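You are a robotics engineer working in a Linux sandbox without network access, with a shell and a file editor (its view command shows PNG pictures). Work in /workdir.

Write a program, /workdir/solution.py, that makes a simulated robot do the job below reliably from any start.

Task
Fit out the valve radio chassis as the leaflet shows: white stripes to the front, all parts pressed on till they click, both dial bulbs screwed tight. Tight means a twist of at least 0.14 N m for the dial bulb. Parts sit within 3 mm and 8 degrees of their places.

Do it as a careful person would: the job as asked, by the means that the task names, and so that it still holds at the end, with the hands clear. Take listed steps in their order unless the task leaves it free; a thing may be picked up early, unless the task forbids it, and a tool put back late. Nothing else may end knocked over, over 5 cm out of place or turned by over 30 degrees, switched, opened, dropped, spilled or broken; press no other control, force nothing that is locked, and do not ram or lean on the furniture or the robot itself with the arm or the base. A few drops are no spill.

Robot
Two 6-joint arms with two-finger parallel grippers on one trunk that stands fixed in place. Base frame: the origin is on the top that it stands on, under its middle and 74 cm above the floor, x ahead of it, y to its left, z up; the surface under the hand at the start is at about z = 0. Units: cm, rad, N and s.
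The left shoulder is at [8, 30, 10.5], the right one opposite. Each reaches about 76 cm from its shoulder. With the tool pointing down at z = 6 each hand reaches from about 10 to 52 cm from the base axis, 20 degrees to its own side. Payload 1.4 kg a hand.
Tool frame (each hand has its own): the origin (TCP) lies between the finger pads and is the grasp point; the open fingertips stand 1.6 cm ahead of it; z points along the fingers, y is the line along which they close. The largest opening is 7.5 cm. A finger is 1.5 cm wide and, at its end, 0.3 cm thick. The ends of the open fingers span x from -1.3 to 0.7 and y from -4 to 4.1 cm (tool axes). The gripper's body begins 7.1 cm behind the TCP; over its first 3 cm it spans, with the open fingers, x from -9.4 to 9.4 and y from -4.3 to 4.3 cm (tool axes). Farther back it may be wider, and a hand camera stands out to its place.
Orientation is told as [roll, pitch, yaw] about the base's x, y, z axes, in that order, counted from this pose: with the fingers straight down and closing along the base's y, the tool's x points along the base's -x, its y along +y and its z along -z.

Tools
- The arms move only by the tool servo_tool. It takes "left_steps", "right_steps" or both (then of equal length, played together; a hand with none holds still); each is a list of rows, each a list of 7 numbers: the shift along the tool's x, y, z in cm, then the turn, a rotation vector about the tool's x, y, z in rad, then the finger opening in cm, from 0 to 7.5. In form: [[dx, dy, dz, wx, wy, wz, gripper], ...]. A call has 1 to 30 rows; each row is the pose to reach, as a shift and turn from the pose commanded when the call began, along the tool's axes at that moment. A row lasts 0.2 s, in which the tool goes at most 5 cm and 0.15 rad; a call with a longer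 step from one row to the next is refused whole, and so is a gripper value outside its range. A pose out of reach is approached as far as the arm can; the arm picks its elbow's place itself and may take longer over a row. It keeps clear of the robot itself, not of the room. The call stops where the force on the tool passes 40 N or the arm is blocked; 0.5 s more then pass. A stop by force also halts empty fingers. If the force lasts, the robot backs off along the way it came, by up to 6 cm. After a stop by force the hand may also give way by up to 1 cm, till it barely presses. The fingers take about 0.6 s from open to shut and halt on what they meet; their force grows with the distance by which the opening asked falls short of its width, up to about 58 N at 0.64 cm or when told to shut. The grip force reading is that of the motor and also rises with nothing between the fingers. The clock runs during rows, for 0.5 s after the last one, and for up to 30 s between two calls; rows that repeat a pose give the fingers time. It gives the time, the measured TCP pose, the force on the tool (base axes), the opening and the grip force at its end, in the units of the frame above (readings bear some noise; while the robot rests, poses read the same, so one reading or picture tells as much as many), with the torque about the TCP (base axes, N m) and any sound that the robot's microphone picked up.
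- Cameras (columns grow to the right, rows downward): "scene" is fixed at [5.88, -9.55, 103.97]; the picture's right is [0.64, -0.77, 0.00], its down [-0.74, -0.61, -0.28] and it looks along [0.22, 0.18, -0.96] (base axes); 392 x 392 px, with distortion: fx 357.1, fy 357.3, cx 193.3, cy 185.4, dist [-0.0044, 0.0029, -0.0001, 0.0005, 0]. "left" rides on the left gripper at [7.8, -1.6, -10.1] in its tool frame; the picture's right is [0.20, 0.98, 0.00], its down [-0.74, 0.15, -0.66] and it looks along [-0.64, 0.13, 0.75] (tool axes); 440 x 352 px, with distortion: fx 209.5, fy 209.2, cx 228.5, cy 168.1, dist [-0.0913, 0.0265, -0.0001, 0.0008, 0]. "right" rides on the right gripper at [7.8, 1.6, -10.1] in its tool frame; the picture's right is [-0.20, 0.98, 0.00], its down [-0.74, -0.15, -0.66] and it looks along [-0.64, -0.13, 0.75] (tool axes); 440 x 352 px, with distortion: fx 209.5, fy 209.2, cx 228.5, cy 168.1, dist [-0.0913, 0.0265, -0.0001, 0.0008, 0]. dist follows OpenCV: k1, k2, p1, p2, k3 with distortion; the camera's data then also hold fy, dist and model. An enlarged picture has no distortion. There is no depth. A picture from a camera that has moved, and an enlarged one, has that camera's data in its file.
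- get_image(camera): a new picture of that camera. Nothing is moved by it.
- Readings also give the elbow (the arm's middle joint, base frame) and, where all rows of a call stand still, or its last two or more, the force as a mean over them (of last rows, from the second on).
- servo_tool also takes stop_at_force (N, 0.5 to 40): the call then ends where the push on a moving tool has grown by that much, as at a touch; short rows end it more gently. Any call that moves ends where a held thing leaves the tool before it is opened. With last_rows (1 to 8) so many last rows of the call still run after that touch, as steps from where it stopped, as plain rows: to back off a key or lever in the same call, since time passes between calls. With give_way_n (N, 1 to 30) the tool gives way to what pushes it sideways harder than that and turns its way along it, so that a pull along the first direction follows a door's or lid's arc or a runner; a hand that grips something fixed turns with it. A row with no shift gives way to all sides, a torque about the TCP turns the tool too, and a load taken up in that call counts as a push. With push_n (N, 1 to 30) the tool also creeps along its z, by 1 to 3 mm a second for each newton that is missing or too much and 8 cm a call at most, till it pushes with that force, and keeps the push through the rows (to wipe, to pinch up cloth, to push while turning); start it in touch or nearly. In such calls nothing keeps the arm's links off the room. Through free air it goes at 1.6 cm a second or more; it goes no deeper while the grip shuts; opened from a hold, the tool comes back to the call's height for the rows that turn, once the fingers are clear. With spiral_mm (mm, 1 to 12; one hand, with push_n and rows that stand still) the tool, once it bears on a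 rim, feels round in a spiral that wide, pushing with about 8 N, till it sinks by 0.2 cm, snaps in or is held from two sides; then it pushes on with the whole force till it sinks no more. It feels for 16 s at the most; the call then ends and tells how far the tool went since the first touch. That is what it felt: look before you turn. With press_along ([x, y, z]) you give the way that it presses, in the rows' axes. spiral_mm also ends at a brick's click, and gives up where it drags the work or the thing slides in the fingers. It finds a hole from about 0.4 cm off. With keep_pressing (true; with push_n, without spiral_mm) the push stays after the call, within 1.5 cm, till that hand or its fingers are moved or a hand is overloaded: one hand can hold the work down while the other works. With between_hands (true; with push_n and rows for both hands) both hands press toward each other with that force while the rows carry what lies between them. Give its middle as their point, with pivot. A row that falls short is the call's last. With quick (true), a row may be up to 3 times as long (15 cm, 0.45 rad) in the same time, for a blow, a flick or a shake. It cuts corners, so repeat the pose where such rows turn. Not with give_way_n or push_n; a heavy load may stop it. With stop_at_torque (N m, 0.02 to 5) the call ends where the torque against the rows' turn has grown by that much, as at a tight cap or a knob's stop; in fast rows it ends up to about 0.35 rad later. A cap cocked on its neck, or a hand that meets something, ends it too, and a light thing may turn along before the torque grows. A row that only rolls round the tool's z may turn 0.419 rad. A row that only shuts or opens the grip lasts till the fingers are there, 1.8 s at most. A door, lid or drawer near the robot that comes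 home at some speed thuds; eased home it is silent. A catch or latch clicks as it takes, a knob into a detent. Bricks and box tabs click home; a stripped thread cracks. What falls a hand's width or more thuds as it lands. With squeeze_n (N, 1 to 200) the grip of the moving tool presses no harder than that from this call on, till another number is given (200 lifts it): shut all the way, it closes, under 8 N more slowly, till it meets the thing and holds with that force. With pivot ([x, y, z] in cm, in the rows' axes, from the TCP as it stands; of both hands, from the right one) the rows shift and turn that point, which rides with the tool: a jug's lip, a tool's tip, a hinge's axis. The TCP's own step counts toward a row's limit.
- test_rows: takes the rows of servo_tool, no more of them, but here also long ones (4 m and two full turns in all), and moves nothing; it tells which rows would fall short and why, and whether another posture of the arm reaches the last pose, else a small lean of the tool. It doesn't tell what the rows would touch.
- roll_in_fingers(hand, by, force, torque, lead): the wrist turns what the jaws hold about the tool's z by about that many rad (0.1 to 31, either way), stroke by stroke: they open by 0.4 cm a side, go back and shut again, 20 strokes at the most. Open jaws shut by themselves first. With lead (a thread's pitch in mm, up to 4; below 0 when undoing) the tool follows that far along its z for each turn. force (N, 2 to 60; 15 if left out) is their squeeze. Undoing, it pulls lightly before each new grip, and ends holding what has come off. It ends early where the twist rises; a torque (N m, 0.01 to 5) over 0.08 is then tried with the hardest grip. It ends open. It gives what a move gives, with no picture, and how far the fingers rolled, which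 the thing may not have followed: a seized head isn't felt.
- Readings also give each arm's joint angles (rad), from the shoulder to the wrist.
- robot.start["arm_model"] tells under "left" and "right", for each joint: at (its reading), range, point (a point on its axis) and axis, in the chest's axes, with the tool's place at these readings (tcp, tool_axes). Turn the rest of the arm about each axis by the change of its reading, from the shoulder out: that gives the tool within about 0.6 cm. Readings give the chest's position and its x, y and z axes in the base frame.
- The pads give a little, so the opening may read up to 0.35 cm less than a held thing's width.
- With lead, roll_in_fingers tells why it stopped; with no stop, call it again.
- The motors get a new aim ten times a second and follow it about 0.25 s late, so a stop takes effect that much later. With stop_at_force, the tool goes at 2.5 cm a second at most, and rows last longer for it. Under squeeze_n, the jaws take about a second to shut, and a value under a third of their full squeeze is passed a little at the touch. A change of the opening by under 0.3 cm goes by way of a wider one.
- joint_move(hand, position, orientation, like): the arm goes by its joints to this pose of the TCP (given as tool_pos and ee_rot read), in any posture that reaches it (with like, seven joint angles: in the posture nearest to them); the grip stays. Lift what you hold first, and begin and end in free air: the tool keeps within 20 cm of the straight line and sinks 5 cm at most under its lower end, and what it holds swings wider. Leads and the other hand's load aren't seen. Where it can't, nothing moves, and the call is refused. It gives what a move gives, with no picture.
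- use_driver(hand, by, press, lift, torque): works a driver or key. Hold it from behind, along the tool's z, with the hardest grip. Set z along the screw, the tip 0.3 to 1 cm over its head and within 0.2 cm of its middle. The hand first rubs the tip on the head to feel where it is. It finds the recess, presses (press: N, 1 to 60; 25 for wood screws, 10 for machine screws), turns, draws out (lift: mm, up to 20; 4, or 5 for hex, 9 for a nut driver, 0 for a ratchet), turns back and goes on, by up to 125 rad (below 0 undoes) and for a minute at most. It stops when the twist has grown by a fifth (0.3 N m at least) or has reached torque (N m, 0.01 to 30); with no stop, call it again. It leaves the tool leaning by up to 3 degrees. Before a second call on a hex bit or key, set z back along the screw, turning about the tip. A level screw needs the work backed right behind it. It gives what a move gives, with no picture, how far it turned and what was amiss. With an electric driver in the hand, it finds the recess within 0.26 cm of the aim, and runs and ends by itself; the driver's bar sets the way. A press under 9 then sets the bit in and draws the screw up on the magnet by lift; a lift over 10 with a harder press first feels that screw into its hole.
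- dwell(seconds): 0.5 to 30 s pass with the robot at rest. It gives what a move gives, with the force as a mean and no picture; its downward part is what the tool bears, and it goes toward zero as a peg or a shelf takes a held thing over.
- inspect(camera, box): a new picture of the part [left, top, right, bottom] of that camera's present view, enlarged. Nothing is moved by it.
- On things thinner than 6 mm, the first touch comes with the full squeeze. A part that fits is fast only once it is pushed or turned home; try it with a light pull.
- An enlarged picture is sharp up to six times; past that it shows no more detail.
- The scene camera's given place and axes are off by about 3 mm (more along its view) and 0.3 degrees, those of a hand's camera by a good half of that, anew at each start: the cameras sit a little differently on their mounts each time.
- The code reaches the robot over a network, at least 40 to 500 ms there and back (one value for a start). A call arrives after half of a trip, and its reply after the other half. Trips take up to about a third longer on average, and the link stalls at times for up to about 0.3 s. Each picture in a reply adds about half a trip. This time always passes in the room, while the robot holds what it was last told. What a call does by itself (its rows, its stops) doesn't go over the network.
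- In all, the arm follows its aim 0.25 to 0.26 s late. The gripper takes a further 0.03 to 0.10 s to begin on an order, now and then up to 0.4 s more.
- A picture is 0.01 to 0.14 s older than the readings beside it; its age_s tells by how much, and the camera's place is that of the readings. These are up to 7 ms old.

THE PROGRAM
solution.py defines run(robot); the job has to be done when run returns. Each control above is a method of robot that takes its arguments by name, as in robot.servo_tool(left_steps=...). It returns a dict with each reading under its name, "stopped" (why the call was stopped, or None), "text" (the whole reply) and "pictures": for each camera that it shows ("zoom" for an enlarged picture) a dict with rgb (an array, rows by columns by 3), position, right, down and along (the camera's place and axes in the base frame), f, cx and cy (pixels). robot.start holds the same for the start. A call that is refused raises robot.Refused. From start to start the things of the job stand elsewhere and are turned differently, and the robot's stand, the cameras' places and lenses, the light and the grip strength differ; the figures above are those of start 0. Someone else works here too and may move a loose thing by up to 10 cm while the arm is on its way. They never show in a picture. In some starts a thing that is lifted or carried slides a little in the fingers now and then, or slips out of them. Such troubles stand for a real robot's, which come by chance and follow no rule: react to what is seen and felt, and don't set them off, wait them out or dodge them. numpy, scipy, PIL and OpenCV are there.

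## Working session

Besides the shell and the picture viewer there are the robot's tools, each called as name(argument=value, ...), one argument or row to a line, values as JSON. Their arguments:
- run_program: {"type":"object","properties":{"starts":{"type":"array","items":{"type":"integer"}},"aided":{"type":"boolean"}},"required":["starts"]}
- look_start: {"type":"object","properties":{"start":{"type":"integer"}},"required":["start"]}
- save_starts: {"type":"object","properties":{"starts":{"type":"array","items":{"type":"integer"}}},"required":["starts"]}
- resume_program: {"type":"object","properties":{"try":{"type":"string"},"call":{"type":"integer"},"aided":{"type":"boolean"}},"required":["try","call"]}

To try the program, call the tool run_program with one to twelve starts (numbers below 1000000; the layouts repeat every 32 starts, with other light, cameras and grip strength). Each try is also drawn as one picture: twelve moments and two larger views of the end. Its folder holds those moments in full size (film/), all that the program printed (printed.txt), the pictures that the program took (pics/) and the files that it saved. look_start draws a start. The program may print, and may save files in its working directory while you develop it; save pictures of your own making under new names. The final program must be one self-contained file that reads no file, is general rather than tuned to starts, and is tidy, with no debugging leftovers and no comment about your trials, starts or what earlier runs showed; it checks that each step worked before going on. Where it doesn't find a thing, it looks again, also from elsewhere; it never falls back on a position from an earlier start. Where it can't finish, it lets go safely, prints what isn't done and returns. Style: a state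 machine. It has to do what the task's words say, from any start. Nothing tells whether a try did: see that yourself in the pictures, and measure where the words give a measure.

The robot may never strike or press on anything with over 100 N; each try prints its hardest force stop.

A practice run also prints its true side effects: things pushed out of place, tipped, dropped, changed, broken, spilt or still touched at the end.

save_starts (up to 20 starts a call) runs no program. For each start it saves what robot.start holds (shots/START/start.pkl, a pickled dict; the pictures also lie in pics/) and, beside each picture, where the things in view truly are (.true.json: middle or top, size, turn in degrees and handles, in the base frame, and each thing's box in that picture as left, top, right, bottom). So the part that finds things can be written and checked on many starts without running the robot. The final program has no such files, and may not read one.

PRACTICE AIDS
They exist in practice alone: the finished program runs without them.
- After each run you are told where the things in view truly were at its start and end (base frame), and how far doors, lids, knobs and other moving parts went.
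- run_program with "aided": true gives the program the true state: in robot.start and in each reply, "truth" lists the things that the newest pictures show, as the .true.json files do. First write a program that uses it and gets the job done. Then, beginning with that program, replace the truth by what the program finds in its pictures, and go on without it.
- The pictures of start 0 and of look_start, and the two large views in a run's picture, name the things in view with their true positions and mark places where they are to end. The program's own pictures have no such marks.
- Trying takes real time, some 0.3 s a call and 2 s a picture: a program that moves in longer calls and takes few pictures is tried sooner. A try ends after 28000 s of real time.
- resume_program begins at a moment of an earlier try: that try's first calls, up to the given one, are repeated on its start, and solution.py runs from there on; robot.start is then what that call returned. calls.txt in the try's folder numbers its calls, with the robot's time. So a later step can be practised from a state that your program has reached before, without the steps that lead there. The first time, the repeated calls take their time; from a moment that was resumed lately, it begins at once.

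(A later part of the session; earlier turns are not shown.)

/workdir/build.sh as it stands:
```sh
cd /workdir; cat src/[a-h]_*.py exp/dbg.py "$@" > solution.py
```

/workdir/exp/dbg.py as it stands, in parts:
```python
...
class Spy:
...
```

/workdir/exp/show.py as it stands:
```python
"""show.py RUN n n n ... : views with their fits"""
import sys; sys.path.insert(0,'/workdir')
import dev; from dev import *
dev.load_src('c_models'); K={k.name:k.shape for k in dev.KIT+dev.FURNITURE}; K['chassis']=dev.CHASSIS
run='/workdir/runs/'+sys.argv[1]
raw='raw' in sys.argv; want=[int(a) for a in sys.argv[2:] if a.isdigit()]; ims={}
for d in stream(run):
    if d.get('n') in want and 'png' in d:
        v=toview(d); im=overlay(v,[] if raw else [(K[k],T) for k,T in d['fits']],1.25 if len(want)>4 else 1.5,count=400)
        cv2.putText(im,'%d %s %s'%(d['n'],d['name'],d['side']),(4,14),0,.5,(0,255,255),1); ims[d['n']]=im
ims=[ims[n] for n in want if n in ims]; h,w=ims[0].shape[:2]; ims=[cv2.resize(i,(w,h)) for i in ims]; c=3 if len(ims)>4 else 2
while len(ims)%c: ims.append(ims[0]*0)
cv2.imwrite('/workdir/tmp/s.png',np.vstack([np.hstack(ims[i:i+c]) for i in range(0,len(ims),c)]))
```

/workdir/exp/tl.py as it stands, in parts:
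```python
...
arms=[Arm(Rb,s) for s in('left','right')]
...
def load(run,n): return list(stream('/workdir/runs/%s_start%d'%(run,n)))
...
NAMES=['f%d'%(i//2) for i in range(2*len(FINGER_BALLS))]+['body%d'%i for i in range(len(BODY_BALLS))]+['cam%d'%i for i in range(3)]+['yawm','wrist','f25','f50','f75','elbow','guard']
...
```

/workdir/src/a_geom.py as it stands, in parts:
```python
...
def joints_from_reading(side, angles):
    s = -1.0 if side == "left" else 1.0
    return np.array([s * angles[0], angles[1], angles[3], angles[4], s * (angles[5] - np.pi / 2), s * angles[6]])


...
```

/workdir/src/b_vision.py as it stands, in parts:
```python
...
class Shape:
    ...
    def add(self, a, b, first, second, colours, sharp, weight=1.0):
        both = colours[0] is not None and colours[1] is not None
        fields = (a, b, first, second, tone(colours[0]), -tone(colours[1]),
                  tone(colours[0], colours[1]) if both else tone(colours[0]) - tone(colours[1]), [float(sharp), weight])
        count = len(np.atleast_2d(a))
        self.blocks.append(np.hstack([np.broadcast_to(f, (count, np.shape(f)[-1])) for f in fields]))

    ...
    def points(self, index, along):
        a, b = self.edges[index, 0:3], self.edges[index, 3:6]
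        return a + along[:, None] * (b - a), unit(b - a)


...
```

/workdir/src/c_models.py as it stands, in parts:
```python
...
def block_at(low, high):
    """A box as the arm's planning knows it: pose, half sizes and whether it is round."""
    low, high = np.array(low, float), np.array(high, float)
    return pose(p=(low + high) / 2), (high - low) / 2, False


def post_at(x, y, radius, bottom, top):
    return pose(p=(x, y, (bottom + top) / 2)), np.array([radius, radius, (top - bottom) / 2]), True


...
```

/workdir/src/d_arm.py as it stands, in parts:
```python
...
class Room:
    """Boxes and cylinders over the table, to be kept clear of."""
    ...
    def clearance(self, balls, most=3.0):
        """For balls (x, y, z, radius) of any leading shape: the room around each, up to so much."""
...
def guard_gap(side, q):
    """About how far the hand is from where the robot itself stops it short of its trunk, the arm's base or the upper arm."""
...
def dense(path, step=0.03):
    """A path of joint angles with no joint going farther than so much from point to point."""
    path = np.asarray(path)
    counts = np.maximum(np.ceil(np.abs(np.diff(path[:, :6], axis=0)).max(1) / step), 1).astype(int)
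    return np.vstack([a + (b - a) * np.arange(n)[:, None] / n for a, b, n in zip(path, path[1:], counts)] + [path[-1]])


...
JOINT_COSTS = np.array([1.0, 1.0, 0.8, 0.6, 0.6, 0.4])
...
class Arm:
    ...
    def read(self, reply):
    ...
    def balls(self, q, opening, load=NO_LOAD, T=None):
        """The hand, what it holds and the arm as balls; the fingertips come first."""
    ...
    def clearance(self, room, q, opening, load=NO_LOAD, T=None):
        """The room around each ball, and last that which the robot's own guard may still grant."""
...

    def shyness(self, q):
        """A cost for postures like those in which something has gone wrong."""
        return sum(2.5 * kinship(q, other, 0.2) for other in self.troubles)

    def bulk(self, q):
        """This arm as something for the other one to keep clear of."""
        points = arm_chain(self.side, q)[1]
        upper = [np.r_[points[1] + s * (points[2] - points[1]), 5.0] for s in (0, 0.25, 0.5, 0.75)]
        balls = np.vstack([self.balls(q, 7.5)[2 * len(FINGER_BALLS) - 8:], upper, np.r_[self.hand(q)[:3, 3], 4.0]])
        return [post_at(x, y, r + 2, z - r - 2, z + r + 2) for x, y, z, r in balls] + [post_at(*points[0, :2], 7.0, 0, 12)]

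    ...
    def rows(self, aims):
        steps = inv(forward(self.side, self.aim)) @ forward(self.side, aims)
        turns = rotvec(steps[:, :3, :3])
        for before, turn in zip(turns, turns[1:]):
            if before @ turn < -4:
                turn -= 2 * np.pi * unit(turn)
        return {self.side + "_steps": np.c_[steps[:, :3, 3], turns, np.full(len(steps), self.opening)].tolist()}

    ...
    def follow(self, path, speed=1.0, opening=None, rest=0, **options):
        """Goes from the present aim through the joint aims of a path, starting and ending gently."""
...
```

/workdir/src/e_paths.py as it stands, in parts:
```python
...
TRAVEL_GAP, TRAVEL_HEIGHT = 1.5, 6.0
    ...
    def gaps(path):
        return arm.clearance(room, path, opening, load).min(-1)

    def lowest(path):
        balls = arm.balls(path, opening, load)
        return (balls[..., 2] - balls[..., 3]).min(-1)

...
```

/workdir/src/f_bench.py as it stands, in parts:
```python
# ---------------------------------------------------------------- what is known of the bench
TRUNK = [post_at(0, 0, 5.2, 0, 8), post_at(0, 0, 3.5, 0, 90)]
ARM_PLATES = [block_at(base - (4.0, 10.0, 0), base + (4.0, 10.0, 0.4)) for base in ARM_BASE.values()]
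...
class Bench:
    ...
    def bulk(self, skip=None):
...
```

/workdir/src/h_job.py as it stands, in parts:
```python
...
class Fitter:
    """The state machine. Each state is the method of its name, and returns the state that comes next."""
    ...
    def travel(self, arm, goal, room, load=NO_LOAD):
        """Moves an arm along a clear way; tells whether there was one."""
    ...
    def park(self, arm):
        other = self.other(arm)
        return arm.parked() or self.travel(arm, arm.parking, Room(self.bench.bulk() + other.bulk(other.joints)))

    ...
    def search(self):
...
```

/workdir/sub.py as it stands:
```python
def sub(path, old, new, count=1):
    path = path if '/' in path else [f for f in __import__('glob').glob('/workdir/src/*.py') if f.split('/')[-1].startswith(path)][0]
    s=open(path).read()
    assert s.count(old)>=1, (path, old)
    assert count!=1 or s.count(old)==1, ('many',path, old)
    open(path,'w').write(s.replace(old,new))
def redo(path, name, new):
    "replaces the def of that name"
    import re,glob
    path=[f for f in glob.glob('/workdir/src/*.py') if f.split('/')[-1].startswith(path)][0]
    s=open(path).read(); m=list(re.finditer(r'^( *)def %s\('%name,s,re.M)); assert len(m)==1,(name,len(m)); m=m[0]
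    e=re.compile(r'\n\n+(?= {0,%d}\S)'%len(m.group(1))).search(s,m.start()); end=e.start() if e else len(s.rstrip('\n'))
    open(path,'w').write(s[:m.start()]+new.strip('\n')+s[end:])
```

```bash
cd /workdir; python exp/sum.py 026 2>&1 | cut -c1-220 | head -70; grep -n -m1 '##' runs/026_start22/out.txt runs/026_start36/out.txt
```

```text
22: t1327 cpu131 done 10/11 65~ 47~ 40 38 37 51
    ok  orange block @639 85s: iagd iagnp
    ok  cream block @731 82s: iagd iagnp
    ok  capacitor @820 102s: iagd iagnp
    ok  capacitor @931 96s: iagd iagnp
    BAD yellow coil @1092 235s: iagd ia? iS ia{arm fell short}R{arm fell short}R{arm fell short}R{arm fell short}R ia{arm fell short}R ia{arm fell short}R i{arm fell short}R{arm fell short}R{arm fell short}R ia{arm fell 
26: t2375 cpu313 done 18/19 49~ 58~ 37 45 49 63 49 56 56 64 55 49
    ok  brown knob @609 89s: iag{stopped in row 11 left hand: held }RS iagnp
    ok  orange block @757 110s: iagd iagnp
    ok  cream block @878 104s: iagd iagnp
    ok  capacitor @991 107s: iagd iagnp
    ok  capacitor @1107 246s: iagd iagd iaagd{ cant be brought over its place}Rd iagnp
    ok  yellow coil @1419 93s: iagn~~~p
    BAD green coil @1521 407s: iS iag{hand met something on its way down}R iag{hand met something on its way down}R iag{hand met something on its way down}R iag{hand met something on its way down}R iag{hand met something
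28: t1839 cpu123 done 20/20 79~ 57~ 39 43 40 59 63 51 46 53 48 47 48 50 44
    ok  orange block @689 103s: iagd iagnp
    ok  cream block @800 100s: iagd iagnp
    ok  capacitor @907 115s: iagd iagnp
    ok  capacitor @1031 106s: iagd iagnp{stopped in row 8 right hand: arm w}R
    ok  green coil @1281 104s: iagd iagnp
30: t2139 cpu181 done 20/20 79~ 55~ 41 49 48 42 60 51 53 47 51 47~
    ok  brown knob @572 39s: iagnCp
    ok  orange block @719 115s: iagd iagnp
    ok  cream block @841 113s: iaagd iagnp
    ok  capacitor @962 116s: ia{no way to take hold of }R iagd iagnp
    ok  capacitor @1087 100s: iagd iagnp
    ok  purple coil @1195 161s: ia!g!d iag{hand doesnt get all way down}R iagd iagnp
    ok  yellow coil @1363 196s: ia? iS iagd iagd iagnp
    ok  green coil @1566 109s: iagd iagnp
32: t2293 cpu184 done 20/20 77~ 57~ 48 51 45 54~ 48 45 56 49 51 51 57 44
    ok  orange block @715 110s: iagd iagnp
    ok  cream block @833 299s: iagnCpX iS iiS ia{no way to take hold of }R iagd iagn~p
    ok  capacitor @1141 149s: iag{stopped in row 11 left hand: held }RS iagd iagnp
    ok  capacitor @1300 154s: iag{stopped in row 9 left hand: held t}R ia{no way to take hold of }R iagd iagnp
    ok  yellow coil @1523 135s: iag{hand met something on its way down}R ia? iag{ doesnt come up}R iagnp{stopped in row 8 right hand: arm w}R
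    ok  green coil @1665 156s: iagd iagd iagnp
33: t1879 cpu111 done 20/20 70~ 55~ 45 44 52 67 56 63 61 67 52 63 59 55 60 57~ 52
    ok  orange block @706 111s: iagd iagnp
    ok  cream block @825 106s: iagd iagnp
    ok  capacitor @940 121s: iagd iagnp{stopped in row 9 right hand: arm w}R
34: t1684 cpu140 done 20/20 73~ 46~ 38 36 43 51 40 44 46 63~ 51 44 55 56 53 47 47
    ok  orange block @661 86s: iagd iagnp
    ok  cream block @756 139s: ia!!!agd ia? iagd iagnp
    ok  capacitor @902 91s: iagd iagnp
35: t2154 cpu144 done 20/20 47 41 44 64 60~ 56 54 55 44 59 50 54 48
    ok  dial bulb @140 207s: iagn~ w{stopped in row 20 left hand: held }R w
    ok  dial bulb @386 137s: iagn~~~{ doesnt go in}Rn~ w
    ok  orange block @818 165s: iagd iagnpX iagnp
    ok  cream block @989 107s: iagd iagnp
    ok  capacitor @1177 174s: iagd iagd iagnp
    ok  green coil @1494 65s: iagnp{stopped in row 8 right hand: arm w}R
    ok  black valve @1567 161s: iagn{ cant be brought over its place}Rn{ cant be brought over its place}Rnd iagn~p
36: t1247 cpu200 done 7/8 93~ 63~ 45 47 50
    ok  orange block @767 107s: iagd iagnp
    ok  cream block @884 121s: iagd iagnp
    BAD capacitor @1012 235s: ia!!a!!!!a!!!!aaa!a!a!a!a!a!a!a!a!a!a!a!a!a!a!a!a!{no way to take hold of }R iagd i{arm fell short}R{arm fell short}R{arm fell short}R{arm fell short}R{arm fell short}R{arm fell short}R{arm 
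37: t2650 cpu159 done 20/20 87~ 52 83~ 56 65 66 70 56 59 64 65 61 64 57
    ok  dial bulb @393 462s: iagn~~~{ doesnt go in}Rn~ w{stopped in row 23 right hand: held}R w{stopped in row 13 right hand: held}R w{stopped in row 14 left hand: held }R w{stopped in row 17 left hand: held }R w{stopped
    ok  orange block @1111 126s: iagnd iagnp
    ok  cream block @1245 299s: iagd iagnpX iS iagd iagnp
    ok  capacitor @1553 115s: iagd iagnp
    ok  capacitor @1677 113s: iagd iagnp
    ok  yellow coil @1872 130s: iagd iagnp
38: t1584 cpu119 done 20/20 75~ 50~ 34 35 47 49 39 42 59 38 47 46 46 39 45 39
    ok  brown knob @530 64s: ia? iS iagnp
    ok  orange block @682 98s: iagd iagnp
    ok  cream block @788 79s: iagd iagnp
    ok  capacitor @873 86s: iagd iagnp
39: t1936 cpu156 done 20/20 75~ 51~ 42 45 48~ 57 59~ 53~ 51 41 56 47 44 47 46 44
    ok  orange block @668 111s: iagd iagn~p
runs/026_start22/out.txt:715:   ## Mishap('the arm fell short')
runs/026_start36/out.txt:601:   ## Mishap('no way to take hold of the capacitor')
```

```bash
cd /workdir && sed -n 668,735p runs/026_start22/out.txt | grep -v learn | cut -c1-330; echo ======; sed -n '602,650p' runs/026_start36/out.txt | grep -v learn | cut -c1-330; cat src/e_paths.py
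```

```text
    lower [-0.3   0.06] off [ 0.28 -0.02  0.21  0.11 -1.1  -0.64] F [ 0.2 -1.2  3.6] w 2.98
RELEASE yellow coil t1136 call 639 view 91 cpu 93
    grip (3.88,) 3.86
    grip (7.5,) 7.45
CHOOSE yellow coil t1142 call 644 view 91 cpu 93
INSPECT yellow coil t1142 call 644 view 91 cpu 93
      search best 0.57 n260 s1.0 view 93
    stripe 2.9321531433504737 view 93
      search sight_thing 0.68 n266 s0.3 view 93
    thing yellow coil True [ 8.12 12.4   1.68] [167.42   0.35]
PLAN yellow coil t1151 call 648 view 93 cpu 94
    plan yellow coil cost 0.77 direct 224 312
APPROACH yellow coil t1151 call 648 view 93 cpu 94
      ! 1157.5 ['heard: thud']
      search sight_thing 0.00 n242 s0.1 view 94
    thing yellow coil False [ 8.12 12.4   1.68] [167.42   0.35]
    pick left 52 of 1200 z [-0.11 -0.12 -0.99]
CHOOSE yellow coil t1158 call 652 view 94 cpu 95
INSPECT yellow coil t1158 call 652 view 94 cpu 95
      search best 0.00 n257 s0.0 view 96
      search best 0.00 n258 s0.1 view 96
      search best 0.11 n286 s0.5 view 96
      search best 0.07 n280 s0.4 view 96
      search best 0.00 n269 s0.1 view 98
      search best 0.00 n266 s0.1 view 98
      search best 0.01 n275 s0.3 view 98
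      search best 0.01 n284 s0.3 view 98
SEARCH yellow coil t1167 call 658 view 98 cpu 98
      chassis not seen, view 100
    missing []
CHOOSE yellow coil t1179 call 663 view 100 cpu 100
INSPECT yellow coil t1179 call 663 view 100 cpu 100
      search best 0.38 n281 s0.4 view 102
      search best 0.23 n279 s0.9 view 102
      search sight_thing 0.38 n282 s0.3 view 102
    thing yellow coil True [ 1.55 11.49  1.54] [-27.09  90.15]
PLAN yellow coil t1184 call 667 view 102 cpu 101
    plan yellow coil cost 5.38 stops 1657 312
APPROACH yellow coil t1184 call 667 view 102 cpu 104
      ! 1199.7 ["right hand out of reach, approached as far as the arm can: row 27 (row 27: the arm would meet the robot's body; short by 2.7 cm and 0.087 rad)"]
   ## Mishap('the arm fell short')
RECOVER yellow coil t1200 call 669 view 102 cpu 105
      ! 1202.8 ["right hand out of reach, approached as far as the arm can: row 7 (row 7: the arm would meet the robot's body; short by 0.3 cm and 0.017 rad)"]
   ## Mishap('the arm fell short')
RECOVER yellow coil t1203 call 671 view 102 cpu 105
      ! 1205.0 ["right hand out of reach, approached as far as the arm can: row 2 (row 2: the arm would meet the robot's body; short by 0.4 cm and 0.017 rad)"]
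   ## Mishap('the arm fell short')
RECOVER yellow coil t1205 call 673 view 102 cpu 105
      ! 1207.0 ["right hand out of reach, approached as far as the arm can: row 2 (row 2: the arm would meet the robot's body; short by 0.3 cm and 0.017 rad)"]
   ## Mishap('the arm fell short')
RECOVER yellow coil t1207 call 675 view 102 cpu 105
CHOOSE yellow coil t1213 call 678 view 102 cpu 105
INSPECT yellow coil t1213 call 678 view 102 cpu 105
      chassis not seen, view 103
      search best 0.44 n285 s0.4 view 104
      search best 0.27 n249 s0.7 view 104
      search sight_thing 0.45 n285 s0.3 view 104
    thing yellow coil True [ 1.26 11.46  1.54] [-75.    90.04]
PLAN yellow coil t1223 call 682 view 104 cpu 108
    plan yellow coil cost 5.54 stops 1771 312
======
RECOVER capacitor t1015 call 475 view 66 cpu 182
CHOOSE capacitor t1095 call 476 view 66 cpu 182
INSPECT capacitor t1095 call 476 view 66 cpu 182
      search sight_chassis 0.00 n0 s0.0 view 67
      chassis not seen, view 67
      search best 0.57 n275 s0.5 view 68
      search best 0.54 n225 s0.4 view 68
      search sight_thing 0.57 n273 s0.0 view 68
    thing capacitor True [54.56 35.42  1.55] [-22.49  90.3 ]
PLAN capacitor t1105 call 480 view 68 cpu 185
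    plan capacitor cost 7.85 stops 176 796
APPROACH capacitor t1105 call 480 view 68 cpu 186
      search sight_thing 0.60 n289 s0.9 view 69
    thing capacitor True [54.59 35.58  1.61] [-23.63  90.25]
    pick left 2516 of 2400 z [ 0.06  0.11 -0.99]
GRIP capacitor t1112 call 482 view 69 cpu 187
    down [ 0.1   0.01  0.2   0.04 -0.34  0.02] [ 0.3 -0.2 -0.3]
    grip (0.0,) 2.86
    lifted F [-5.6 -1.4 -2.7]
CARRY capacitor t1133 call 494 view 69 cpu 188
    goal False None [ 14.1  -17.25   3.48] [-17.14  90.  ] q [-1.39  0.79  0.87  1.33  0.12  1.84]
SET_DOWN capacitor t1142 call 496 view 69 cpu 189
      sight_load 0.21 n215 s1.0 [ 0.09  0.07 -0.1  -0.11 -0.9   0.29]
      search sight_load 0.53 n216 s1.7 view 70
    load [0. 0. 0. 0. 0. 0.]
    align [0.5] off [ 0.02 -0.11  0.4   0.    0.08 -0.08] F [ 0.6 -1.1 -0.2] w 2.82
    lower [-0.3   0.06] off [ 0.13 -0.05 -0.04 -0.21  0.02 -0.01] F [ 1.5 -3.   2.5] w 2.82
    lower [-0.7   0.06] off [ 0.07 -0.05 -0.12 -0.71 -0.1  -0.07] F [-0.6 -1.9  3.3] w 2.82
RELEASE capacitor t1156 call 504 view 70 cpu 189
    grip (3.76,) 3.76
    grip (7.5,) 7.42
CHOOSE capacitor t1168 call 508 view 70 cpu 190
INSPECT capacitor t1168 call 508 view 70 cpu 190
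      ! 1170.3 ['left hand out of reach, approached as far as the arm can: row 3 (row 3: the arm would meet the other arm; short by 2.1 cm and 0.052 rad)']
   ## Mishap('the arm fell short')
RECOVER capacitor t1170 call 509 view 70 cpu 191
      ! 1173.4 ['left hand out of reach, approached as far as the arm can: row 2 (row 2: the arm would meet the other arm; short by 0.5 cm and 0.017 rad)']
   ## Mishap('the arm fell short')
RECOVER capacitor t1173 call 511 view 70 cpu 191
      ! 1176.7 ['left hand out of reach, approached as far as the arm can: row 3 (row 3: the arm would meet the other arm; short by 0.4 cm and 0.017 rad)']
   ## Mishap('the arm fell short')
RECOVER capacitor t1177 call 513 view 70 cpu 192
      ! 1179.8 ['left hand out of reach, approached as far as the arm can: row 2 (row 2: the arm would meet the other arm; short by 0.4 cm and 0.0 rad)']
   ## Mishap('the arm fell short')
RECOVER capacitor t1180 call 515 view 70 cpu 192
      ! 1183.4 ['left hand out of reach, approached as far as the arm can: row 3 (row 3: the arm would meet the other arm; short by 0.6 cm and 0.017 rad)']
   ## Mishap('the arm fell short')


# ---------------------------------------------------------------- ways through the room
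TRAVEL_GAP, TRAVEL_HEIGHT = 1.5, 6.0
# Shoulder, elbow and wrist pitch of postures in which an arm swings over the bench.
RAISED = [(-0.3, 1.7, 0.9), (-0.5, 1.5, 1.2), (0.1, 1.2, 0.9), (-0.65, 1.85, 1.4)]


def ladder(arm, q, pivot):
    """Joint angles that raise a point of the hand step by step, the hand leaning out as little as its wrist and body allow."""
    T = arm.hand(q)
    point = apply(T, pivot)
    out = np.array([np.cos(q[0]), np.sin(q[0]), 0])
    leans, shifts = (g.ravel() for g in np.meshgrid(np.arange(0, 1.3, 0.03), [0, 1.5, 4, 8, -1.5, -4, -8]))
    leaning = pose(rot(np.outer(leans, np.cross(out, EZ))), point + np.outer(shifts, out)) @ shifted(T, -point)
    rungs, guard = [q], max(arm.guard(q), 0.3)
    for height in np.arange(1.0, 25.0, 1.5):
        options, margins = arm.solve(shifted(leaning, height * EZ))
        good = np.flatnonzero((margins > 0.02) & (np.abs(options - rungs[-1]).max(1) < 0.6))
        if not len(good):
            break
        tight = np.maximum(min(guard + 0.15 * height - 0.3, 1.6) - arm.guard(options[good]), 0)
        rungs.append(options[good[np.argmin((leans + 0.15 * np.abs(shifts))[good] + tight)]])
    return np.array(rungs)


def way_out(arm, room, q, opening):
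    """The rungs that raise the hand from around a thing till it is clear, open or shut; and the least room on the way."""
    rungs = ladder(arm, q, np.zeros(3))
    narrow, shut, wide = (arm.clearance(room, rungs, width).min(-1) for width in (opening, 0.0, 7.5))
    clear = np.minimum(np.minimum(shut, wide), 1.2)
    best = np.argmax(clear - 0.05 * np.arange(len(clear)))
    count = max(best + 1, 3)
    return rungs[:count], min(narrow[1:count].min(initial=9), clear[best] - 0.45)


def route(arm, room, goal, opening, load=NO_LOAD):
    """A clear path of joint angles from where the arm is to a goal, with a speed for each point; None if there is none."""
    def gaps(path):
        return arm.clearance(room, path, opening, load).min(-1)

    def lowest(path):
        balls = arm.balls(path, opening, load)
        return (balls[..., 2] - balls[..., 3]).min(-1)

    def climb(q):
        """Small steps up and away from things, where the straight way up is blocked."""
        steps = [q]
        for _ in range(24):
            options = np.clip(steps[-1] + rng.normal(0, 0.025, (50, 6)) / JOINT_COSTS, JOINT_LOW + 0.03, JOINT_HIGH - 0.03)
            worth = np.minimum(gaps(options), 2.5) + 0.25 * lowest(options) - 2 * np.linalg.norm(options[:, 1:4] - RAISED[-1], axis=1)
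            steps.append(options[np.argmax(worth)])
        return np.array(steps)

    held = moved_balls(arm.hand(), load)
    pivot = load[np.argmin(held[:, 2]), :3] if len(load) else np.zeros(3)
    up, down = ladder(arm, arm.joints, pivot), ladder(arm, goal, pivot)
    rng, chains = np.random.default_rng(0), [(0, up), (len(up), down)]
    for extra in (0, 60, 200):
        if extra:
            chains += [(0, climb(arm.joints)), (len(up), climb(goal))]
        shares = np.repeat(np.linspace(0, 1, 5), len(RAISED))[:, None] * np.ones(6)
        vias = arm.joints + np.vstack([shares, rng.uniform(-0.1, 1.1, (extra, 6))]) * (goal - arm.joints)
        vias[:, 1:4] = np.resize(RAISED, (len(vias), 3))
        vias[len(shares):] = np.clip(vias[len(shares):] + rng.normal(0, 0.35, (extra, 6)), JOINT_LOW + 0.1, JOINT_HIGH - 0.1)
        nodes = np.vstack([chain for _, chain in chains] + [vias])
        room_at, height = gaps(nodes), lowest(nodes)
        lengths = np.linalg.norm((nodes[:, None] - nodes) * JOINT_COSTS, axis=2)
        tools = forward(arm.side, nodes)[:, :3, 3]
        short = (np.linalg.norm(tools[:, None] - tools, axis=2) < 6) & (lengths < 0.3)
        wanted = TRAVEL_GAP if extra < 200 else 0.5
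        free = (room_at >= wanted) & (height >= TRAVEL_HEIGHT)
        needs = np.where(short, np.minimum(np.minimum.outer(room_at, room_at) - 0.1, wanted), wanted)
        usable = np.outer(free, free) | (short & (needs > 0))
        for (root, chain), end in zip(chains, np.cumsum([len(chain) for _, chain in chains])):
            k = np.r_[root, end - len(chain) + 1:end]
            needs[k[:-1], k[1:]] = needs[k[1:], k[:-1]] = min(room_at[root] - 0.15, 0.15)
            usable[k[:-1], k[1:]] = usable[k[1:], k[:-1]] = True
        lengths = np.where(usable, lengths + 0.01 + 0.3 * lengths * np.exp(-np.minimum.outer(room_at, room_at)), 0)
        checked = set()
        spans = (nodes - nodes[:, None]) * JOINT_COSTS
        for _ in range(120):
            cost, previous = dijkstra(lengths, indices=len(up), return_predecessors=True)
            if np.isinf(cost[0]):
                break
            way = [0]
            while way[-1] != len(up):
                way.append(previous[way[-1]])
            for a, b in zip(way, way[1:]):
                if (a, b) not in checked:
                    between = dense(nodes[[a, b]])
                    along = gaps(between)
                    if along.min() < needs[a, b] or (not short[a, b] and free[a] and lowest(between).min() < TRAVEL_HEIGHT - 1):
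                        # The links that pass close to a posture deep in something needn't be tried.
                        towards = ((between[np.argmin(along)] - nodes) * JOINT_COSTS)[:, None]
                        share = np.clip((towards * spans).sum(-1) / ((spans * spans).sum(-1) + 1e-9), 0, 1)
                        passing = np.linalg.norm(towards - share[..., None] * spans, axis=-1) < 0.04 * (wanted - along.min())
                        lengths[passing & ~short] = lengths[a, b] = lengths[b, a] = 0
                        break
                    checked.add((a, b))
            else:
                path = dense(nodes[way])[1:]
                return path, np.clip(gaps(path) / 2.5, 0.25, 1.0)
    return None
```

```bash
cd /workdir && cat exp/t78.py exp/t94.py; python exp/t78.py 026 22 right 666 679 | cut -c1-200; python exp/t78.py 026 22 left 646 652 | cut -c1-200;  python exp/t78.py 026 36 left 504 513 | cut -c1-200; grep -n "learn\|goal" runs/026_start22/out.txt | awk -F: '$1>650 && $1<690' | cut -c1-150
```

```text
exec(open('/workdir/exp/tl.py').read())
L=load(sys.argv[1],int(sys.argv[2])); s=sys.argv[3]
for d in L:
    if d['name']=='call' and int(sys.argv[4])<=d['call']<=int(sys.argv[5]):
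        r=d['r']; print(d['call'],d['what'],d['state'],len(d['kw'].get(s+'_steps',[])),'t',r['clock'],joints_from_reading(s,r[s+'_joint angles']).round(3),r[s+'_tool_pos'],r[s+'_force'],r[s+'_gripper_width'],r[s+'_gripper_force'],(r['stopped'] or '')[:60])
exec(open('/workdir/exp/tl.py').read())
L=load(sys.argv[1],int(sys.argv[2])); s=sys.argv[3]; arm=arms[s=='right']
for c in map(int,sys.argv[4:]):
    b=snap(L,c); d=[d for d in L if d['name']=='call' and d['call']==c][0]; q=joints_from_reading(s,d['r'][s+'_joint angles'])
    g=arm.clearance(Room(b.bulk()),q,d['r'][s+'_gripper_width']); B=arm.balls(q,d['r'][s+'_gripper_width'])
    print(c,[(NAMES[k],round(float(g[k]),2),tuple(apply(inv(b.chassis),B[k,:3]).round(1).tolist()) if k<len(B) else 0) for k in np.argsort(g)[:6]])
668 servo_tool approach 0 t 1193.2 [-0.997 -0.494  1.497  0.995  0.005 -0.01 ] [20.54, -52.71, 38.0] [1.2, -0.1, 0.8] 7.48 0.0 
669 servo_tool approach 30 t 1199.7 [ 2.051 -0.325  1.339  1.066 -0.306 -0.007] [-11.96, -6.21, 38.36] [0.0, -0.5, 0.5] 7.48 0.1 
670 servo_tool recover 2 t 1200.7 [ 2.051 -0.325  1.339  1.066 -0.306 -0.007] [-11.96, -6.21, 38.35] [0.3, -1.5, 0.2] 7.48 0.1 
671 servo_tool recover 16 t 1202.8 [ 2.058 -0.365  1.386  0.983 -0.297 -0.009] [-12.16, -6.06, 39.34] [0.3, -0.5, -2.0] 7.48 0.1 
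672 servo_tool recover 2 t 1203.7 [ 2.058 -0.365  1.386  0.983 -0.297 -0.009] [-12.16, -6.06, 39.35] [1.0, -1.1, -2.3] 7.48 0.2 
673 servo_tool recover 15 t 1205.0 [ 2.058 -0.365  1.386  0.983 -0.297 -0.009] [-12.16, -6.06, 39.36] [0.8, -0.5, -1.5] 7.48 0.0 
674 servo_tool recover 2 t 1206.0 [ 2.058 -0.365  1.384  0.983 -0.297 -0.009] [-12.16, -6.06, 39.36] [-0.5, 0.4, -1.3] 7.48 0.0 
675 servo_tool recover 14 t 1207.0 [ 2.058 -0.365  1.384  0.983 -0.297 -0.009] [-12.16, -6.06, 39.37] [0.7, -1.4, -1.6] 7.48 0.1 
676 servo_tool recover 2 t 1208.0 [ 2.058 -0.365  1.384  0.983 -0.297 -0.009] [-12.16, -6.06, 39.38] [0.9, 0.2, -1.5] 7.48 0.1 
677 servo_tool recover 16 t 1212.0 [ 2.059 -0.23   1.07   1.15  -0.295 -0.01 ] [-12.19, -6.02, 43.55] [-0.1, -0.2, -3.3] 7.48 0.1 
678 joint_move recover 0 t 1212.8 [ 2.059 -0.232  1.072  1.148 -0.295 -0.01 ] [-12.17, -6.01, 43.56] [0.3, -0.6, 0.9] 7.48 0.1 
679 servo_tool inspect 30 t 1221.2 [ 0.944  0.262  1.18   1.117 -0.22   1.374] [25.53, 10.34, 25.72] [-2.1, -2.0, -1.5] 7.48 0.0 
646 servo_tool inspect 4 t 1150.7 [-1.094 -0.517  2.079  1.344 -0.204 -1.63 ] [14.06, 12.35, 15.83] [0.2, -0.1, 1.7] 7.45 0.1 
650 servo_tool approach 24 t 1157.5 [-1.503 -0.393  2.197  1.23   0.101  0.824] [8.66, 13.42, 10.6] [-0.1, -1.5, 0.7] 7.45 0.0 
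651 joint_move approach 0 t 1158.3 [-1.501 -0.393  2.197  1.23   0.101  0.829] [8.71, 13.41, 10.6] [-0.5, -0.3, -0.3] 7.45 0.0 
504 servo_tool set_down 6 t 1156.2 [-1.379  0.808  0.969  1.262  0.14   1.984] [17.32, -19.29, 5.46] [-0.6, -1.9, 3.3] 2.82 50.9 
505 servo_tool release 1 t 1157.3 [-1.379  0.808  0.969  1.265  0.14   1.984] [17.28, -19.26, 5.5] [-0.7, 3.7, -1.6] 2.82 50.9 
506 servo_tool release 3 t 1159.1 [-1.379  0.808  0.967  1.264  0.14   1.984] [17.27, -19.28, 5.48] [-0.7, 3.5, -0.7] 3.76 0.1 
507 servo_tool release 27 t 1165.8 [-1.37   0.578  0.641  1.436  0.14   1.984] [17.7, -19.0, 25.91] [0.6, -6.0, 4.1] 3.75 0.0 
508 servo_tool release 3 t 1167.8 [-1.37   0.565  0.658  1.422  0.138  1.984] [17.64, -19.0, 26.12] [-0.1, 0.8, -2.0] 7.42 0.2 
509 servo_tool inspect 17 t 1170.3 [-1.368  0.546  0.63   1.403  0.138  1.984] [17.83, -19.18, 28.32] [1.2, -1.1, -0.6] 7.42 0.1 
510 servo_tool recover 2 t 1171.6 [-1.368  0.546  0.63   1.403  0.138  1.984] [17.83, -19.18, 28.34] [0.2, -0.7, 0.5] 7.42 0.0 
511 servo_tool recover 16 t 1173.4 [-1.368  0.546  0.63   1.403  0.14   1.984] [17.83, -19.17, 28.36] [-0.3, -1.1, 0.6] 7.42 0.1 
512 servo_tool recover 2 t 1174.7 [-1.368  0.546  0.63   1.403  0.14   1.984] [17.83, -19.17, 28.37] [0.6, 0.0, -0.4] 7.42 0.1 
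513 servo_tool recover 16 t 1176.7 [-1.368  0.546  0.592  1.422  0.138  1.984] [17.81, -18.97, 29.29] [-0.1, -2.0, 0.8] 7.42 0.1 
655:      learn 0.45 n424 s1.9 [-0.19  0.07  0.19  1.12  0.05  2.2 ]
663:    goal False None [ 7.74 12.54  1.5 ] [-0.  0.] q [-2.23  0.05  2.32  1.31 -0.6   0.79]
674:      learn 0.69 n327 s1.3 [ 0.09 -0.01  0.04 -0.05 -0.08  0.06]
678:      learn 0.67 n442 s0.3 [-0.01 -0.    0.04  0.12  0.12  0.26]
689:      learn 0.74 n365 s0.7 [ 0.04  0.02  0.02 -0.01 -0.03  0.06]
```

```bash
cd /workdir && python exp/show.py 026_start22 92 93 94 95 99 101 raw
```

```text
(no output)
```

View /workdir/tmp/s.png

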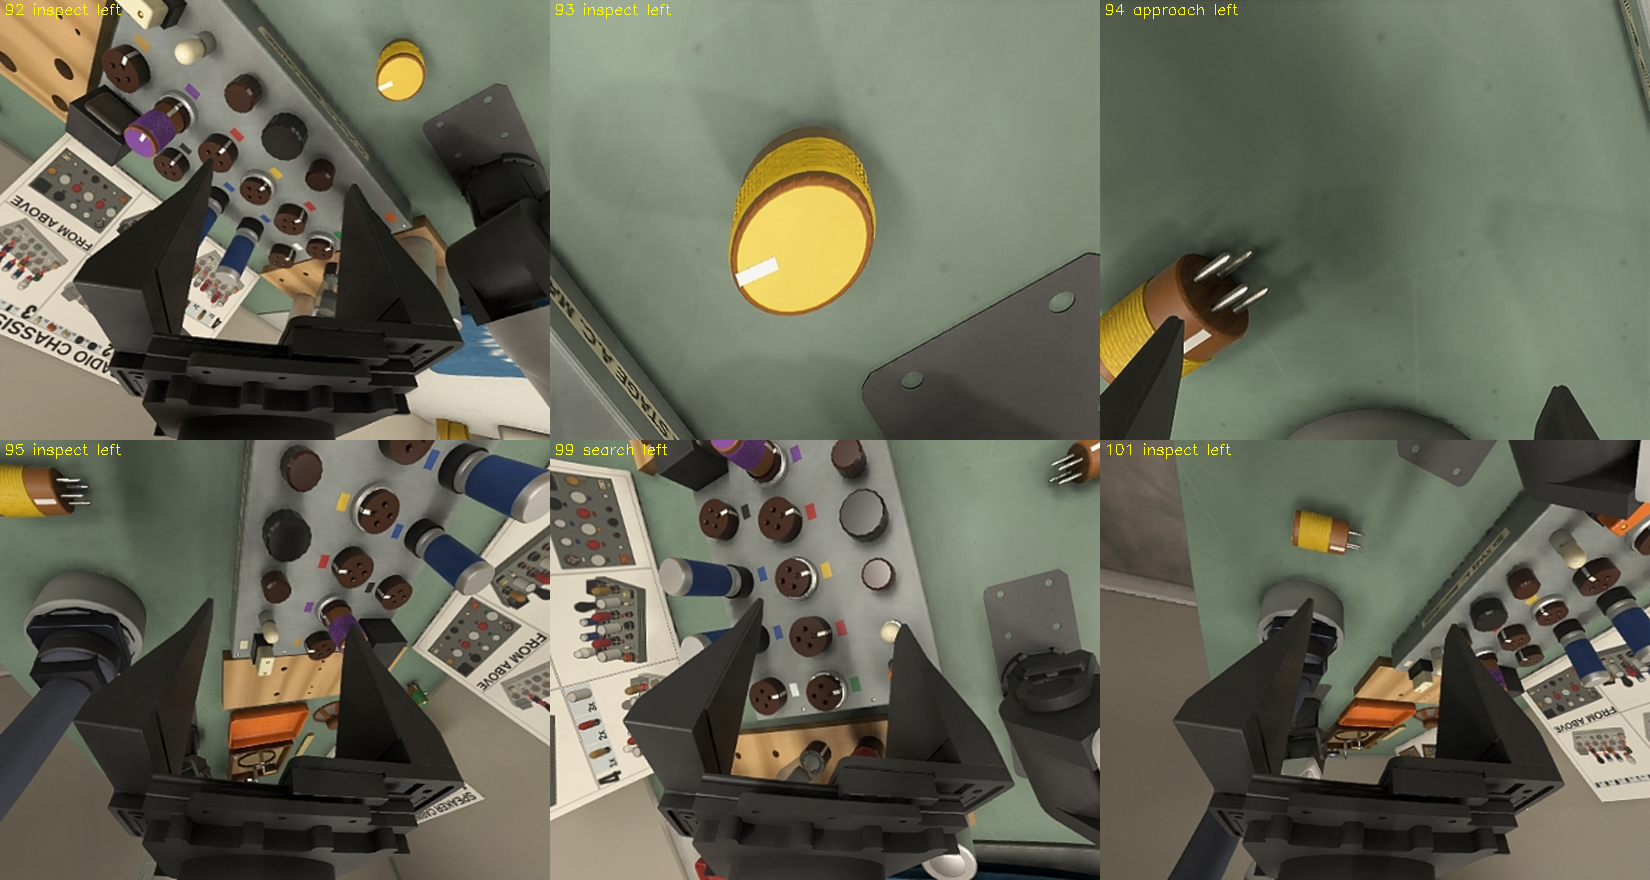

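```bash
cd /workdir && cat > exp/t100.py <<'E'
exec(open('/workdir/exp/tl.py').read())
import glob,re
for f in sorted(glob.glob('runs/02[0-9]_start*/out.txt')):
    txt=open(f).read()
    hits=re.findall(r'! ([\d.]+) .*?(left|right) hand out.*would meet (the [^;]*)',txt)
    if not hits: continue
    run,n=re.search(r'(\d+)_start(\d+)',f).groups(); L=[d for d in load(run,int(n)) if d['name']=='call']; last=None
    for t,s,what in hits:
        d=[d for d in L if d['r'].get('clock')==float(t)][0]; arm,o=arms[::1 if s=='left' else -1]
        q=joints_from_reading(s,d['r'][s+'_joint angles']); qo=joints_from_reading(o.side,d['r'][o.side+'_joint angles'])
        if last is not None and np.abs(q-last).max()<.1: continue
        last=q; w=d['r'][s+'_gripper_width']
        g=Room(o.bulk(qo)).clearance(shifted_balls:=arm.balls(q,w),9); g2=Room(TRUNK).clearance(shifted_balls,9)
        print(run,n,t,d['state'],s,what,q.round(2),'guard %.1f'%guard_gap(s,q),'other %.1f %s'%(g.min(),NAMES[g.argmin()]),'trunk %.1f %s'%(g2.min(),NAMES[g2.argmin()]))
E
python exp/t100.py; grep -h -m2 "test_rows" runs/026_start36/calls.txt | cut -c1-300; sed -n 20,144p src/a_geom.py | grep -n "JOINT_LOW\|ARM_BASE" 
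```

```text
020 0 28.3 find_chassis right the robot's body [ 0.6  -0.64  2.3   1.23  0.01 -0.01] guard -0.4 other 9.0 f0 trunk 9.0 f0
021 3 505.0 carry right the robot's body [ 2.15 -0.12  1.87  1.48  0.25 -0.82] guard 5.9 other 9.0 f0 trunk 2.3 f16
021 7 778.2 grip left the robot's body [ 0.32 -0.69  2.4   1.23  0.08  0.58] guard 0.5 other 7.2 f0 trunk 7.2 f0
021 8 544.2 grip left the robot's body [ 0.67 -0.56  2.37  1.04  0.16  0.45] guard 0.7 other 7.0 f0 trunk 7.0 f0
022 13 855.4 approach left the robot's body [-1.4   0.7   1.36  1.16  0.73 -1.43] guard 3.3 other 0.0 cam0 trunk 2.2 f16
022 6 878.2 press left the robot's body [-1.4  -0.64  2.54  1.13 -0.86 -1.35] guard 2.6 other 6.3 cam0 trunk 6.3 cam0
022 6 1218.5 press left the robot's body [ 0.38 -0.66  2.58  0.3   0.1   0.06] guard 5.6 other 8.2 cam0 trunk 8.2 cam0
022 6 1223.5 release left the robot's body [ 0.38 -0.63  2.63  0.44  0.1   0.06] guard 2.2 other 4.5 f0 trunk 4.5 f0
025 20 989.5 approach left the robot's body [-1.28  0.61  1.52  0.87  0.7  -1.28] guard 5.7 other 2.7 f18 trunk 4.1 f2
026 22 1199.7 approach right the robot's body [ 2.05 -0.32  1.34  1.07 -0.31 -0.01] guard 15.7 other 9.0 f0 trunk 1.7 f19
026 22 1236.8 approach right the robot's body [ 2.14 -0.15  1.44  1.26 -0.88 -0.18] guard 11.4 other 9.0 f0 trunk 2.6 yawm
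026 22 1258.5 approach right the robot's body [ 2.4  -0.24  1.38  0.97 -0.48 -1.45] guard 15.7 other 9.0 f0 trunk 5.1 cam0
026 22 1266.1 inspect right the robot's body [ 2.13 -0.27  1.21  1.16 -0.4  -0.88] guard 15.7 other 9.0 f0 trunk 3.8 cam0
026 22 1292.6 approach right the robot's body [ 2.47  0.01  1.5   0.84  0.43 -1.09] guard 15.8 other 9.0 f0 trunk 2.9 cam0
026 22 1299.5 inspect right the robot's body [ 2.47 -0.05  1.32  1.01  0.44 -1.09] guard 15.7 other 9.0 f0 trunk 2.0 cam0
026 22 1311.2 recover right the robot's body [ 2.47 -0.1   1.42  0.96  0.44 -1.09] guard 15.8 other 9.0 f0 trunk 2.0 cam0
026 22 1318.8 recover right the robot's body [ 2.47 -0.19  1.58  0.85  0.44 -1.09] guard 15.8 other 9.0 f0 trunk 2.2 cam0
026 22 1327.2 recover right the robot's body [ 2.48 -0.28  1.73  0.75  0.45 -1.08] guard 15.8 other 9.0 f0 trunk 2.6 cam0
026 22 1330.4 finish right the robot's body [ 2.48 -0.34  1.72  1.13  0.44 -1.08] guard 15.8 other 9.0 f0 trunk 5.4 f9
026 36 1170.3 inspect left the other arm [-1.37  0.55  0.63  1.4   0.14  1.98] guard 15.4 other 0.9 f19 trunk 3.6 f50
026 36 1194.2 recover left the other arm [-1.37  0.58  0.52  1.47  0.14  1.98] guard 15.3 other 0.9 f19 trunk 3.6 f50
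026 36 1212.2 recover left the other arm [-1.37  0.49  0.74  1.34  0.14  1.98] guard 15.4 other 0.8 f19 trunk 3.5 f25
026 36 1217.3 recover left the other arm [-1.37  0.43  0.85  1.25  0.14  1.98] guard 15.5 other 1.0 f19 trunk 3.4 f25
026 36 1228.8 recover left the other arm [-1.38  0.33  1.04  1.07  0.14  1.98] guard 15.6 other 0.9 f19 trunk 3.2 f25
026 36 1234.2 recover left the other arm [-1.37  0.28  1.14  0.97  0.14  1.98] guard 15.7 other 1.1 f19 trunk 3.4 f25
026 36 1249.7 finish left the other arm [-1.37  0.2   1.31  0.75  0.14  1.98] guard 15.7 other 1.1 f19 trunk 3.6 f25
381 898.3 s test_rows
446 1018.7 s test_rows
58:JOINT_LOW = np.array([-2.58, -1.536, 0.035, -1.536, -1.536, -2.059])
60:ARM_BASE = {"left": np.array([6.0, 30.0, 0.0]), "right": np.array([6.0, -30.0, 0.0])}
78:    shoulder = ARM_BASE[side] + SHOULDER_OUT * out + SHOULDER_Z * EZ
87:    return (T, np.stack([zero + ARM_BASE[side], shoulder, elbow, wrist, centre, centre], -2),
98:    centre = T[..., :3, 3] - HAND_LENGTH * z - HAND_OFFSET * x - ARM_BASE[side]
```

```bash
cd /workdir && cat > tmp/e105.py <<'E'
from sub import *
sub('f','''TRUNK = [post_at(0, 0, 5.2, 0, 8), post_at(0, 0, 3.5, 0, 90)]''','''TRUNK = [post_at(0, 0, 5.2, 0, 8), post_at(0, 0, 3.5, 0, 90), block_at((-70, -3, 0), (0, 3, 90))]''')
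sub('d','''        return [post_at(x, y, r + 2, z - r - 2, z + r + 2) for x, y, z, r in balls] + [post_at(*points[0, :2], 7.0, 0, 12)]''',
'''        return [post_at(x, y, r + 3, z - r - 3, z + r + 3) for x, y, z, r in balls] + [post_at(*points[0, :2], 7.0, 0, 12)]''')
sub('d','''    def shyness(self, q):''','''    def barred_on(self, path):
        """Asks the robot about a path; gives the first joint angles on it that its guard bars, if there are any."""
        aims = path[np.linspace(len(path) - 1, 0, min(len(path), 30)).astype(int)[::-1]]
        row = re.search(r"row (\\d+):[^;]*would meet", self.robot.test_rows(**self.rows(aims))["text"])
        return aims[int(row[1]) - 1] if row else None

    def shyness(self, q):''')
sub('e','''            for a, b in zip(way, way[1:]):
                if (a, b) not in checked:
                    between = dense(nodes[[a, b]])
                    along = gaps(between)
                    if along.min() < needs[a, b] or (not short[a, b] and free[a] and lowest(between).min() < TRAVEL_HEIGHT - 1):
                        # The links that pass close to a posture deep in something needn't be tried.
                        towards = ((between[np.argmin(along)] - nodes) * JOINT_COSTS)[:, None]
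                        share = np.clip((towards * spans).sum(-1) / ((spans * spans).sum(-1) + 1e-9), 0, 1)
                        passing = np.linalg.norm(towards - share[..., None] * spans, axis=-1) < 0.04 * (wanted - along.min())
                        lengths[passing & ~short] = lengths[a, b] = lengths[b, a] = 0
                        break
                    checked.add((a, b))
            else:
                path = dense(nodes[way])[1:]
                return path, np.clip(gaps(path) / 2.5, 0.25, 1.0)
    return None''','''            for a, b in zip(way, way[1:]):
                if (a, b) not in checked:
                    between = dense(nodes[[a, b]])
                    along = gaps(between)
                    if along.min() < needs[a, b] or (not short[a, b] and free[a] and lowest(between).min() < TRAVEL_HEIGHT - 1):
                        # The links that pass close to a posture deep in something needn't be tried.
                        passing = misses(nodes, between[np.argmin(along)]) < 0.04 * (wanted - along.min())
                        lengths[passing & ~short] = lengths[a, b] = lengths[b, a] = 0
                        break
                    checked.add((a, b))
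            else:
                path = dense(nodes[way])[1:]
                barred = arm.barred_on(path) if len(path) > 1 else None
                if barred is None:
                    return path, np.clip(gaps(path) / 2.5, 0.25, 1.0)
                refusals += 1
                if refusals > 20 or (barred == goal).all():
                    return None
                lengths[misses(nodes, barred) < 0.3 * min(np.linalg.norm((nodes[[0, len(up)]] - barred) * JOINT_COSTS, axis=1).min(), 0.6) + 1e-6] = 0
    return None''')
sub('e','''        spans = (nodes - nodes[:, None]) * JOINT_COSTS
''','')
sub('e','''    rng, chains = np.random.default_rng(0), [(0, up), (len(up), down)]
''','''    rng, chains, refusals = np.random.default_rng(0), [(0, up), (len(up), down)], 0
''')
sub('e','''def route(arm''','''def misses(nodes, q):
    """By how much the straight links between postures miss one more."""
    spans, towards = (nodes - nodes[:, None]) * JOINT_COSTS, ((q - nodes) * JOINT_COSTS)[:, None]
    share = np.clip((towards * spans).sum(-1) / ((spans * spans).sum(-1) + 1e-9), 0, 1)
    return np.linalg.norm(towards - share[..., None] * spans, axis=-1)


def route(arm''')
E
PYTHONPATH=. python tmp/e105.py; cat > exp/y.py <<'E'
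def run(robot):
    f=Fitter(Spy(robot)); L,R=f.arms
    for a in f.arms: f.park(a)
    f.bench.surveyed=True
    def pr(arm,path):
        aims = path[np.linspace(len(path) - 1, 0, min(len(path), 30)).astype(int)[::-1]]
        t=robot.test_rows(**arm.rows(aims))["text"]; print(len(aims),t[:600]); print(arm.barred_on(path))
    a=np.array([-1.368,0.546,0.63,1.403,0.138,1.984]); low=np.array([-1.37,0.7,0.8,1.35,0.14,1.984])
    pr(L,dense(np.array([L.joints,[-.5,0,1.3,1.2,0,1.98],[-1.1,.7,.8,1.35,.14,1.98],low,a,[-1.37,.3,.9,1.2,.14,1.98]])))
    pr(L,dense(np.array([L.joints,[-.5,0,1.3,1.2,0,1.98],[-1.1,.7,.8,1.35,.14,1.98]])))
    L.follow(dense(np.array([L.joints,[-.5,0,1.3,1.2,0,1.98],[-1.1,.5,.65,1.4,.14,1.98],[-1.25,.62,.7,1.4,.14,1.98],[-1.37,.64,.72,1.4,.14,1.98]])))
    try: L.follow([[-1.37,.3,.9,1.2,.14,1.98]],.3)
    except Mishap as e: print('stuck',e,L.joints)
    room=Room(TRUNK+[post_at(x,y,h[0]-3,T[2,3]-h[2]+3,T[2,3]+h[2]-3) for T,h,_ in R.bulk(R.joints) for x,y in [T[:2,3]]])
    t=time.time(); c=NOW['call']; print(f.travel(L,L.parking,room),L.joints,NOW['call']-c,time.time()-t)
E
sh build.sh exp/y.py
```

```text
(no output)
```

run_program(
  starts=[36],
  aided=true,
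)

```text
start 36: the program ran to its end; ended at 37 s after 17 calls; force stops 0; side effects: none; picture: runs/027_start36/film.png
truly, at the start (base frame, cm): valve radio chassis middle [25.0, 7.0, 4.4], turned -90.0 degrees; red valve middle [23.4, 36.0, 5.8], turned -70.0 degrees; red valve middle [23.4, 29.0, 5.8], turned -115.0 degrees; gold valve middle [29.8, 36.0, 5.8], turned -105.0 degrees; clear glass valve middle [29.8, 28.7, 6.2], turned -55.0 degrees; black valve middle [36.2, 36.0, 6.0], turned -120.0 degrees; green coil middle [40.7, 8.1, 3.1], turned -164.0 degrees; yellow coil middle [50.3, -20.0, 3.1], turned -67.0 degrees; purple coil middle [42.9, -2.0, 3.1], turned 20.0 degrees; screening can middle [42.6, 36.0, 5.6], turned -90.0 degrees; screening can middle [17.0, 36.0, 5.6], turned -90.0 degrees; screening can middle [17.0, 29.0, 5.6], turned -90.0 degrees; blue capacitor middle [0.7, 13.4, 1.5], turned 146.0 degrees; blue capacitor middle [51.9, 35.6, 1.5], turned -105.0 degrees; dial bulb middle [23.2, -15.4, 2.7], turned -92.0 degrees; dial bulb middle [22.9, -22.4, 2.7], turned -92.0 degrees
truly, at the end (base frame, cm): valve radio chassis middle [25.0, 7.0, 4.4], turned -90.0 degrees; red valve middle [23.4, 36.0, 5.8], turned -70.0 degrees; red valve middle [23.4, 29.0, 5.8], turned -115.0 degrees; gold valve middle [29.8, 36.0, 5.8], turned -105.0 degrees; clear glass valve middle [29.8, 28.7, 6.2], turned -55.0 degrees; black valve middle [36.2, 36.0, 6.0], turned -120.0 degrees; green coil middle [40.7, 8.1, 3.1], turned -164.0 degrees; yellow coil middle [50.3, -20.0, 3.1], turned -67.0 degrees; purple coil middle [42.9, -2.0, 3.1], turned 20.0 degrees; screening can middle [42.6, 36.0, 5.6], turned -90.0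 degrees; screening can middle [17.0, 36.0, 5.6], turned -90.0 degrees; screening can middle [17.0, 29.0, 5.6], turned -90.0 degrees; blue capacitor middle [0.7, 13.4, 1.5], turned 146.0 degrees; blue capacitor middle [51.9, 35.6, 1.5], turned -105.0 degrees; dial bulb middle [23.2, -15.4, 2.7], turned -92.0 degrees; dial bulb middle [22.9, -22.4, 2.7], turned -92.0 degrees
30 left hand would fall short: row 29, 30 (row 29: the arm would meet the other arm; short by 2.4 cm and 0.07 rad; no clear posture reaches the last pose from here; it does with the tool turned by [-0.244, 0.052, -0.052] rad about the base axes)
[-1.37  0.4   0.79  1.28  0.14  1.98]
30 every row is in reach
None
stuck the arm fell short [-1.37  0.44  0.81  1.29  0.14  1.97]
True [ 1.1  -0.5   1.5   1.01  0.    0.01] 4 10.042061805725098
```

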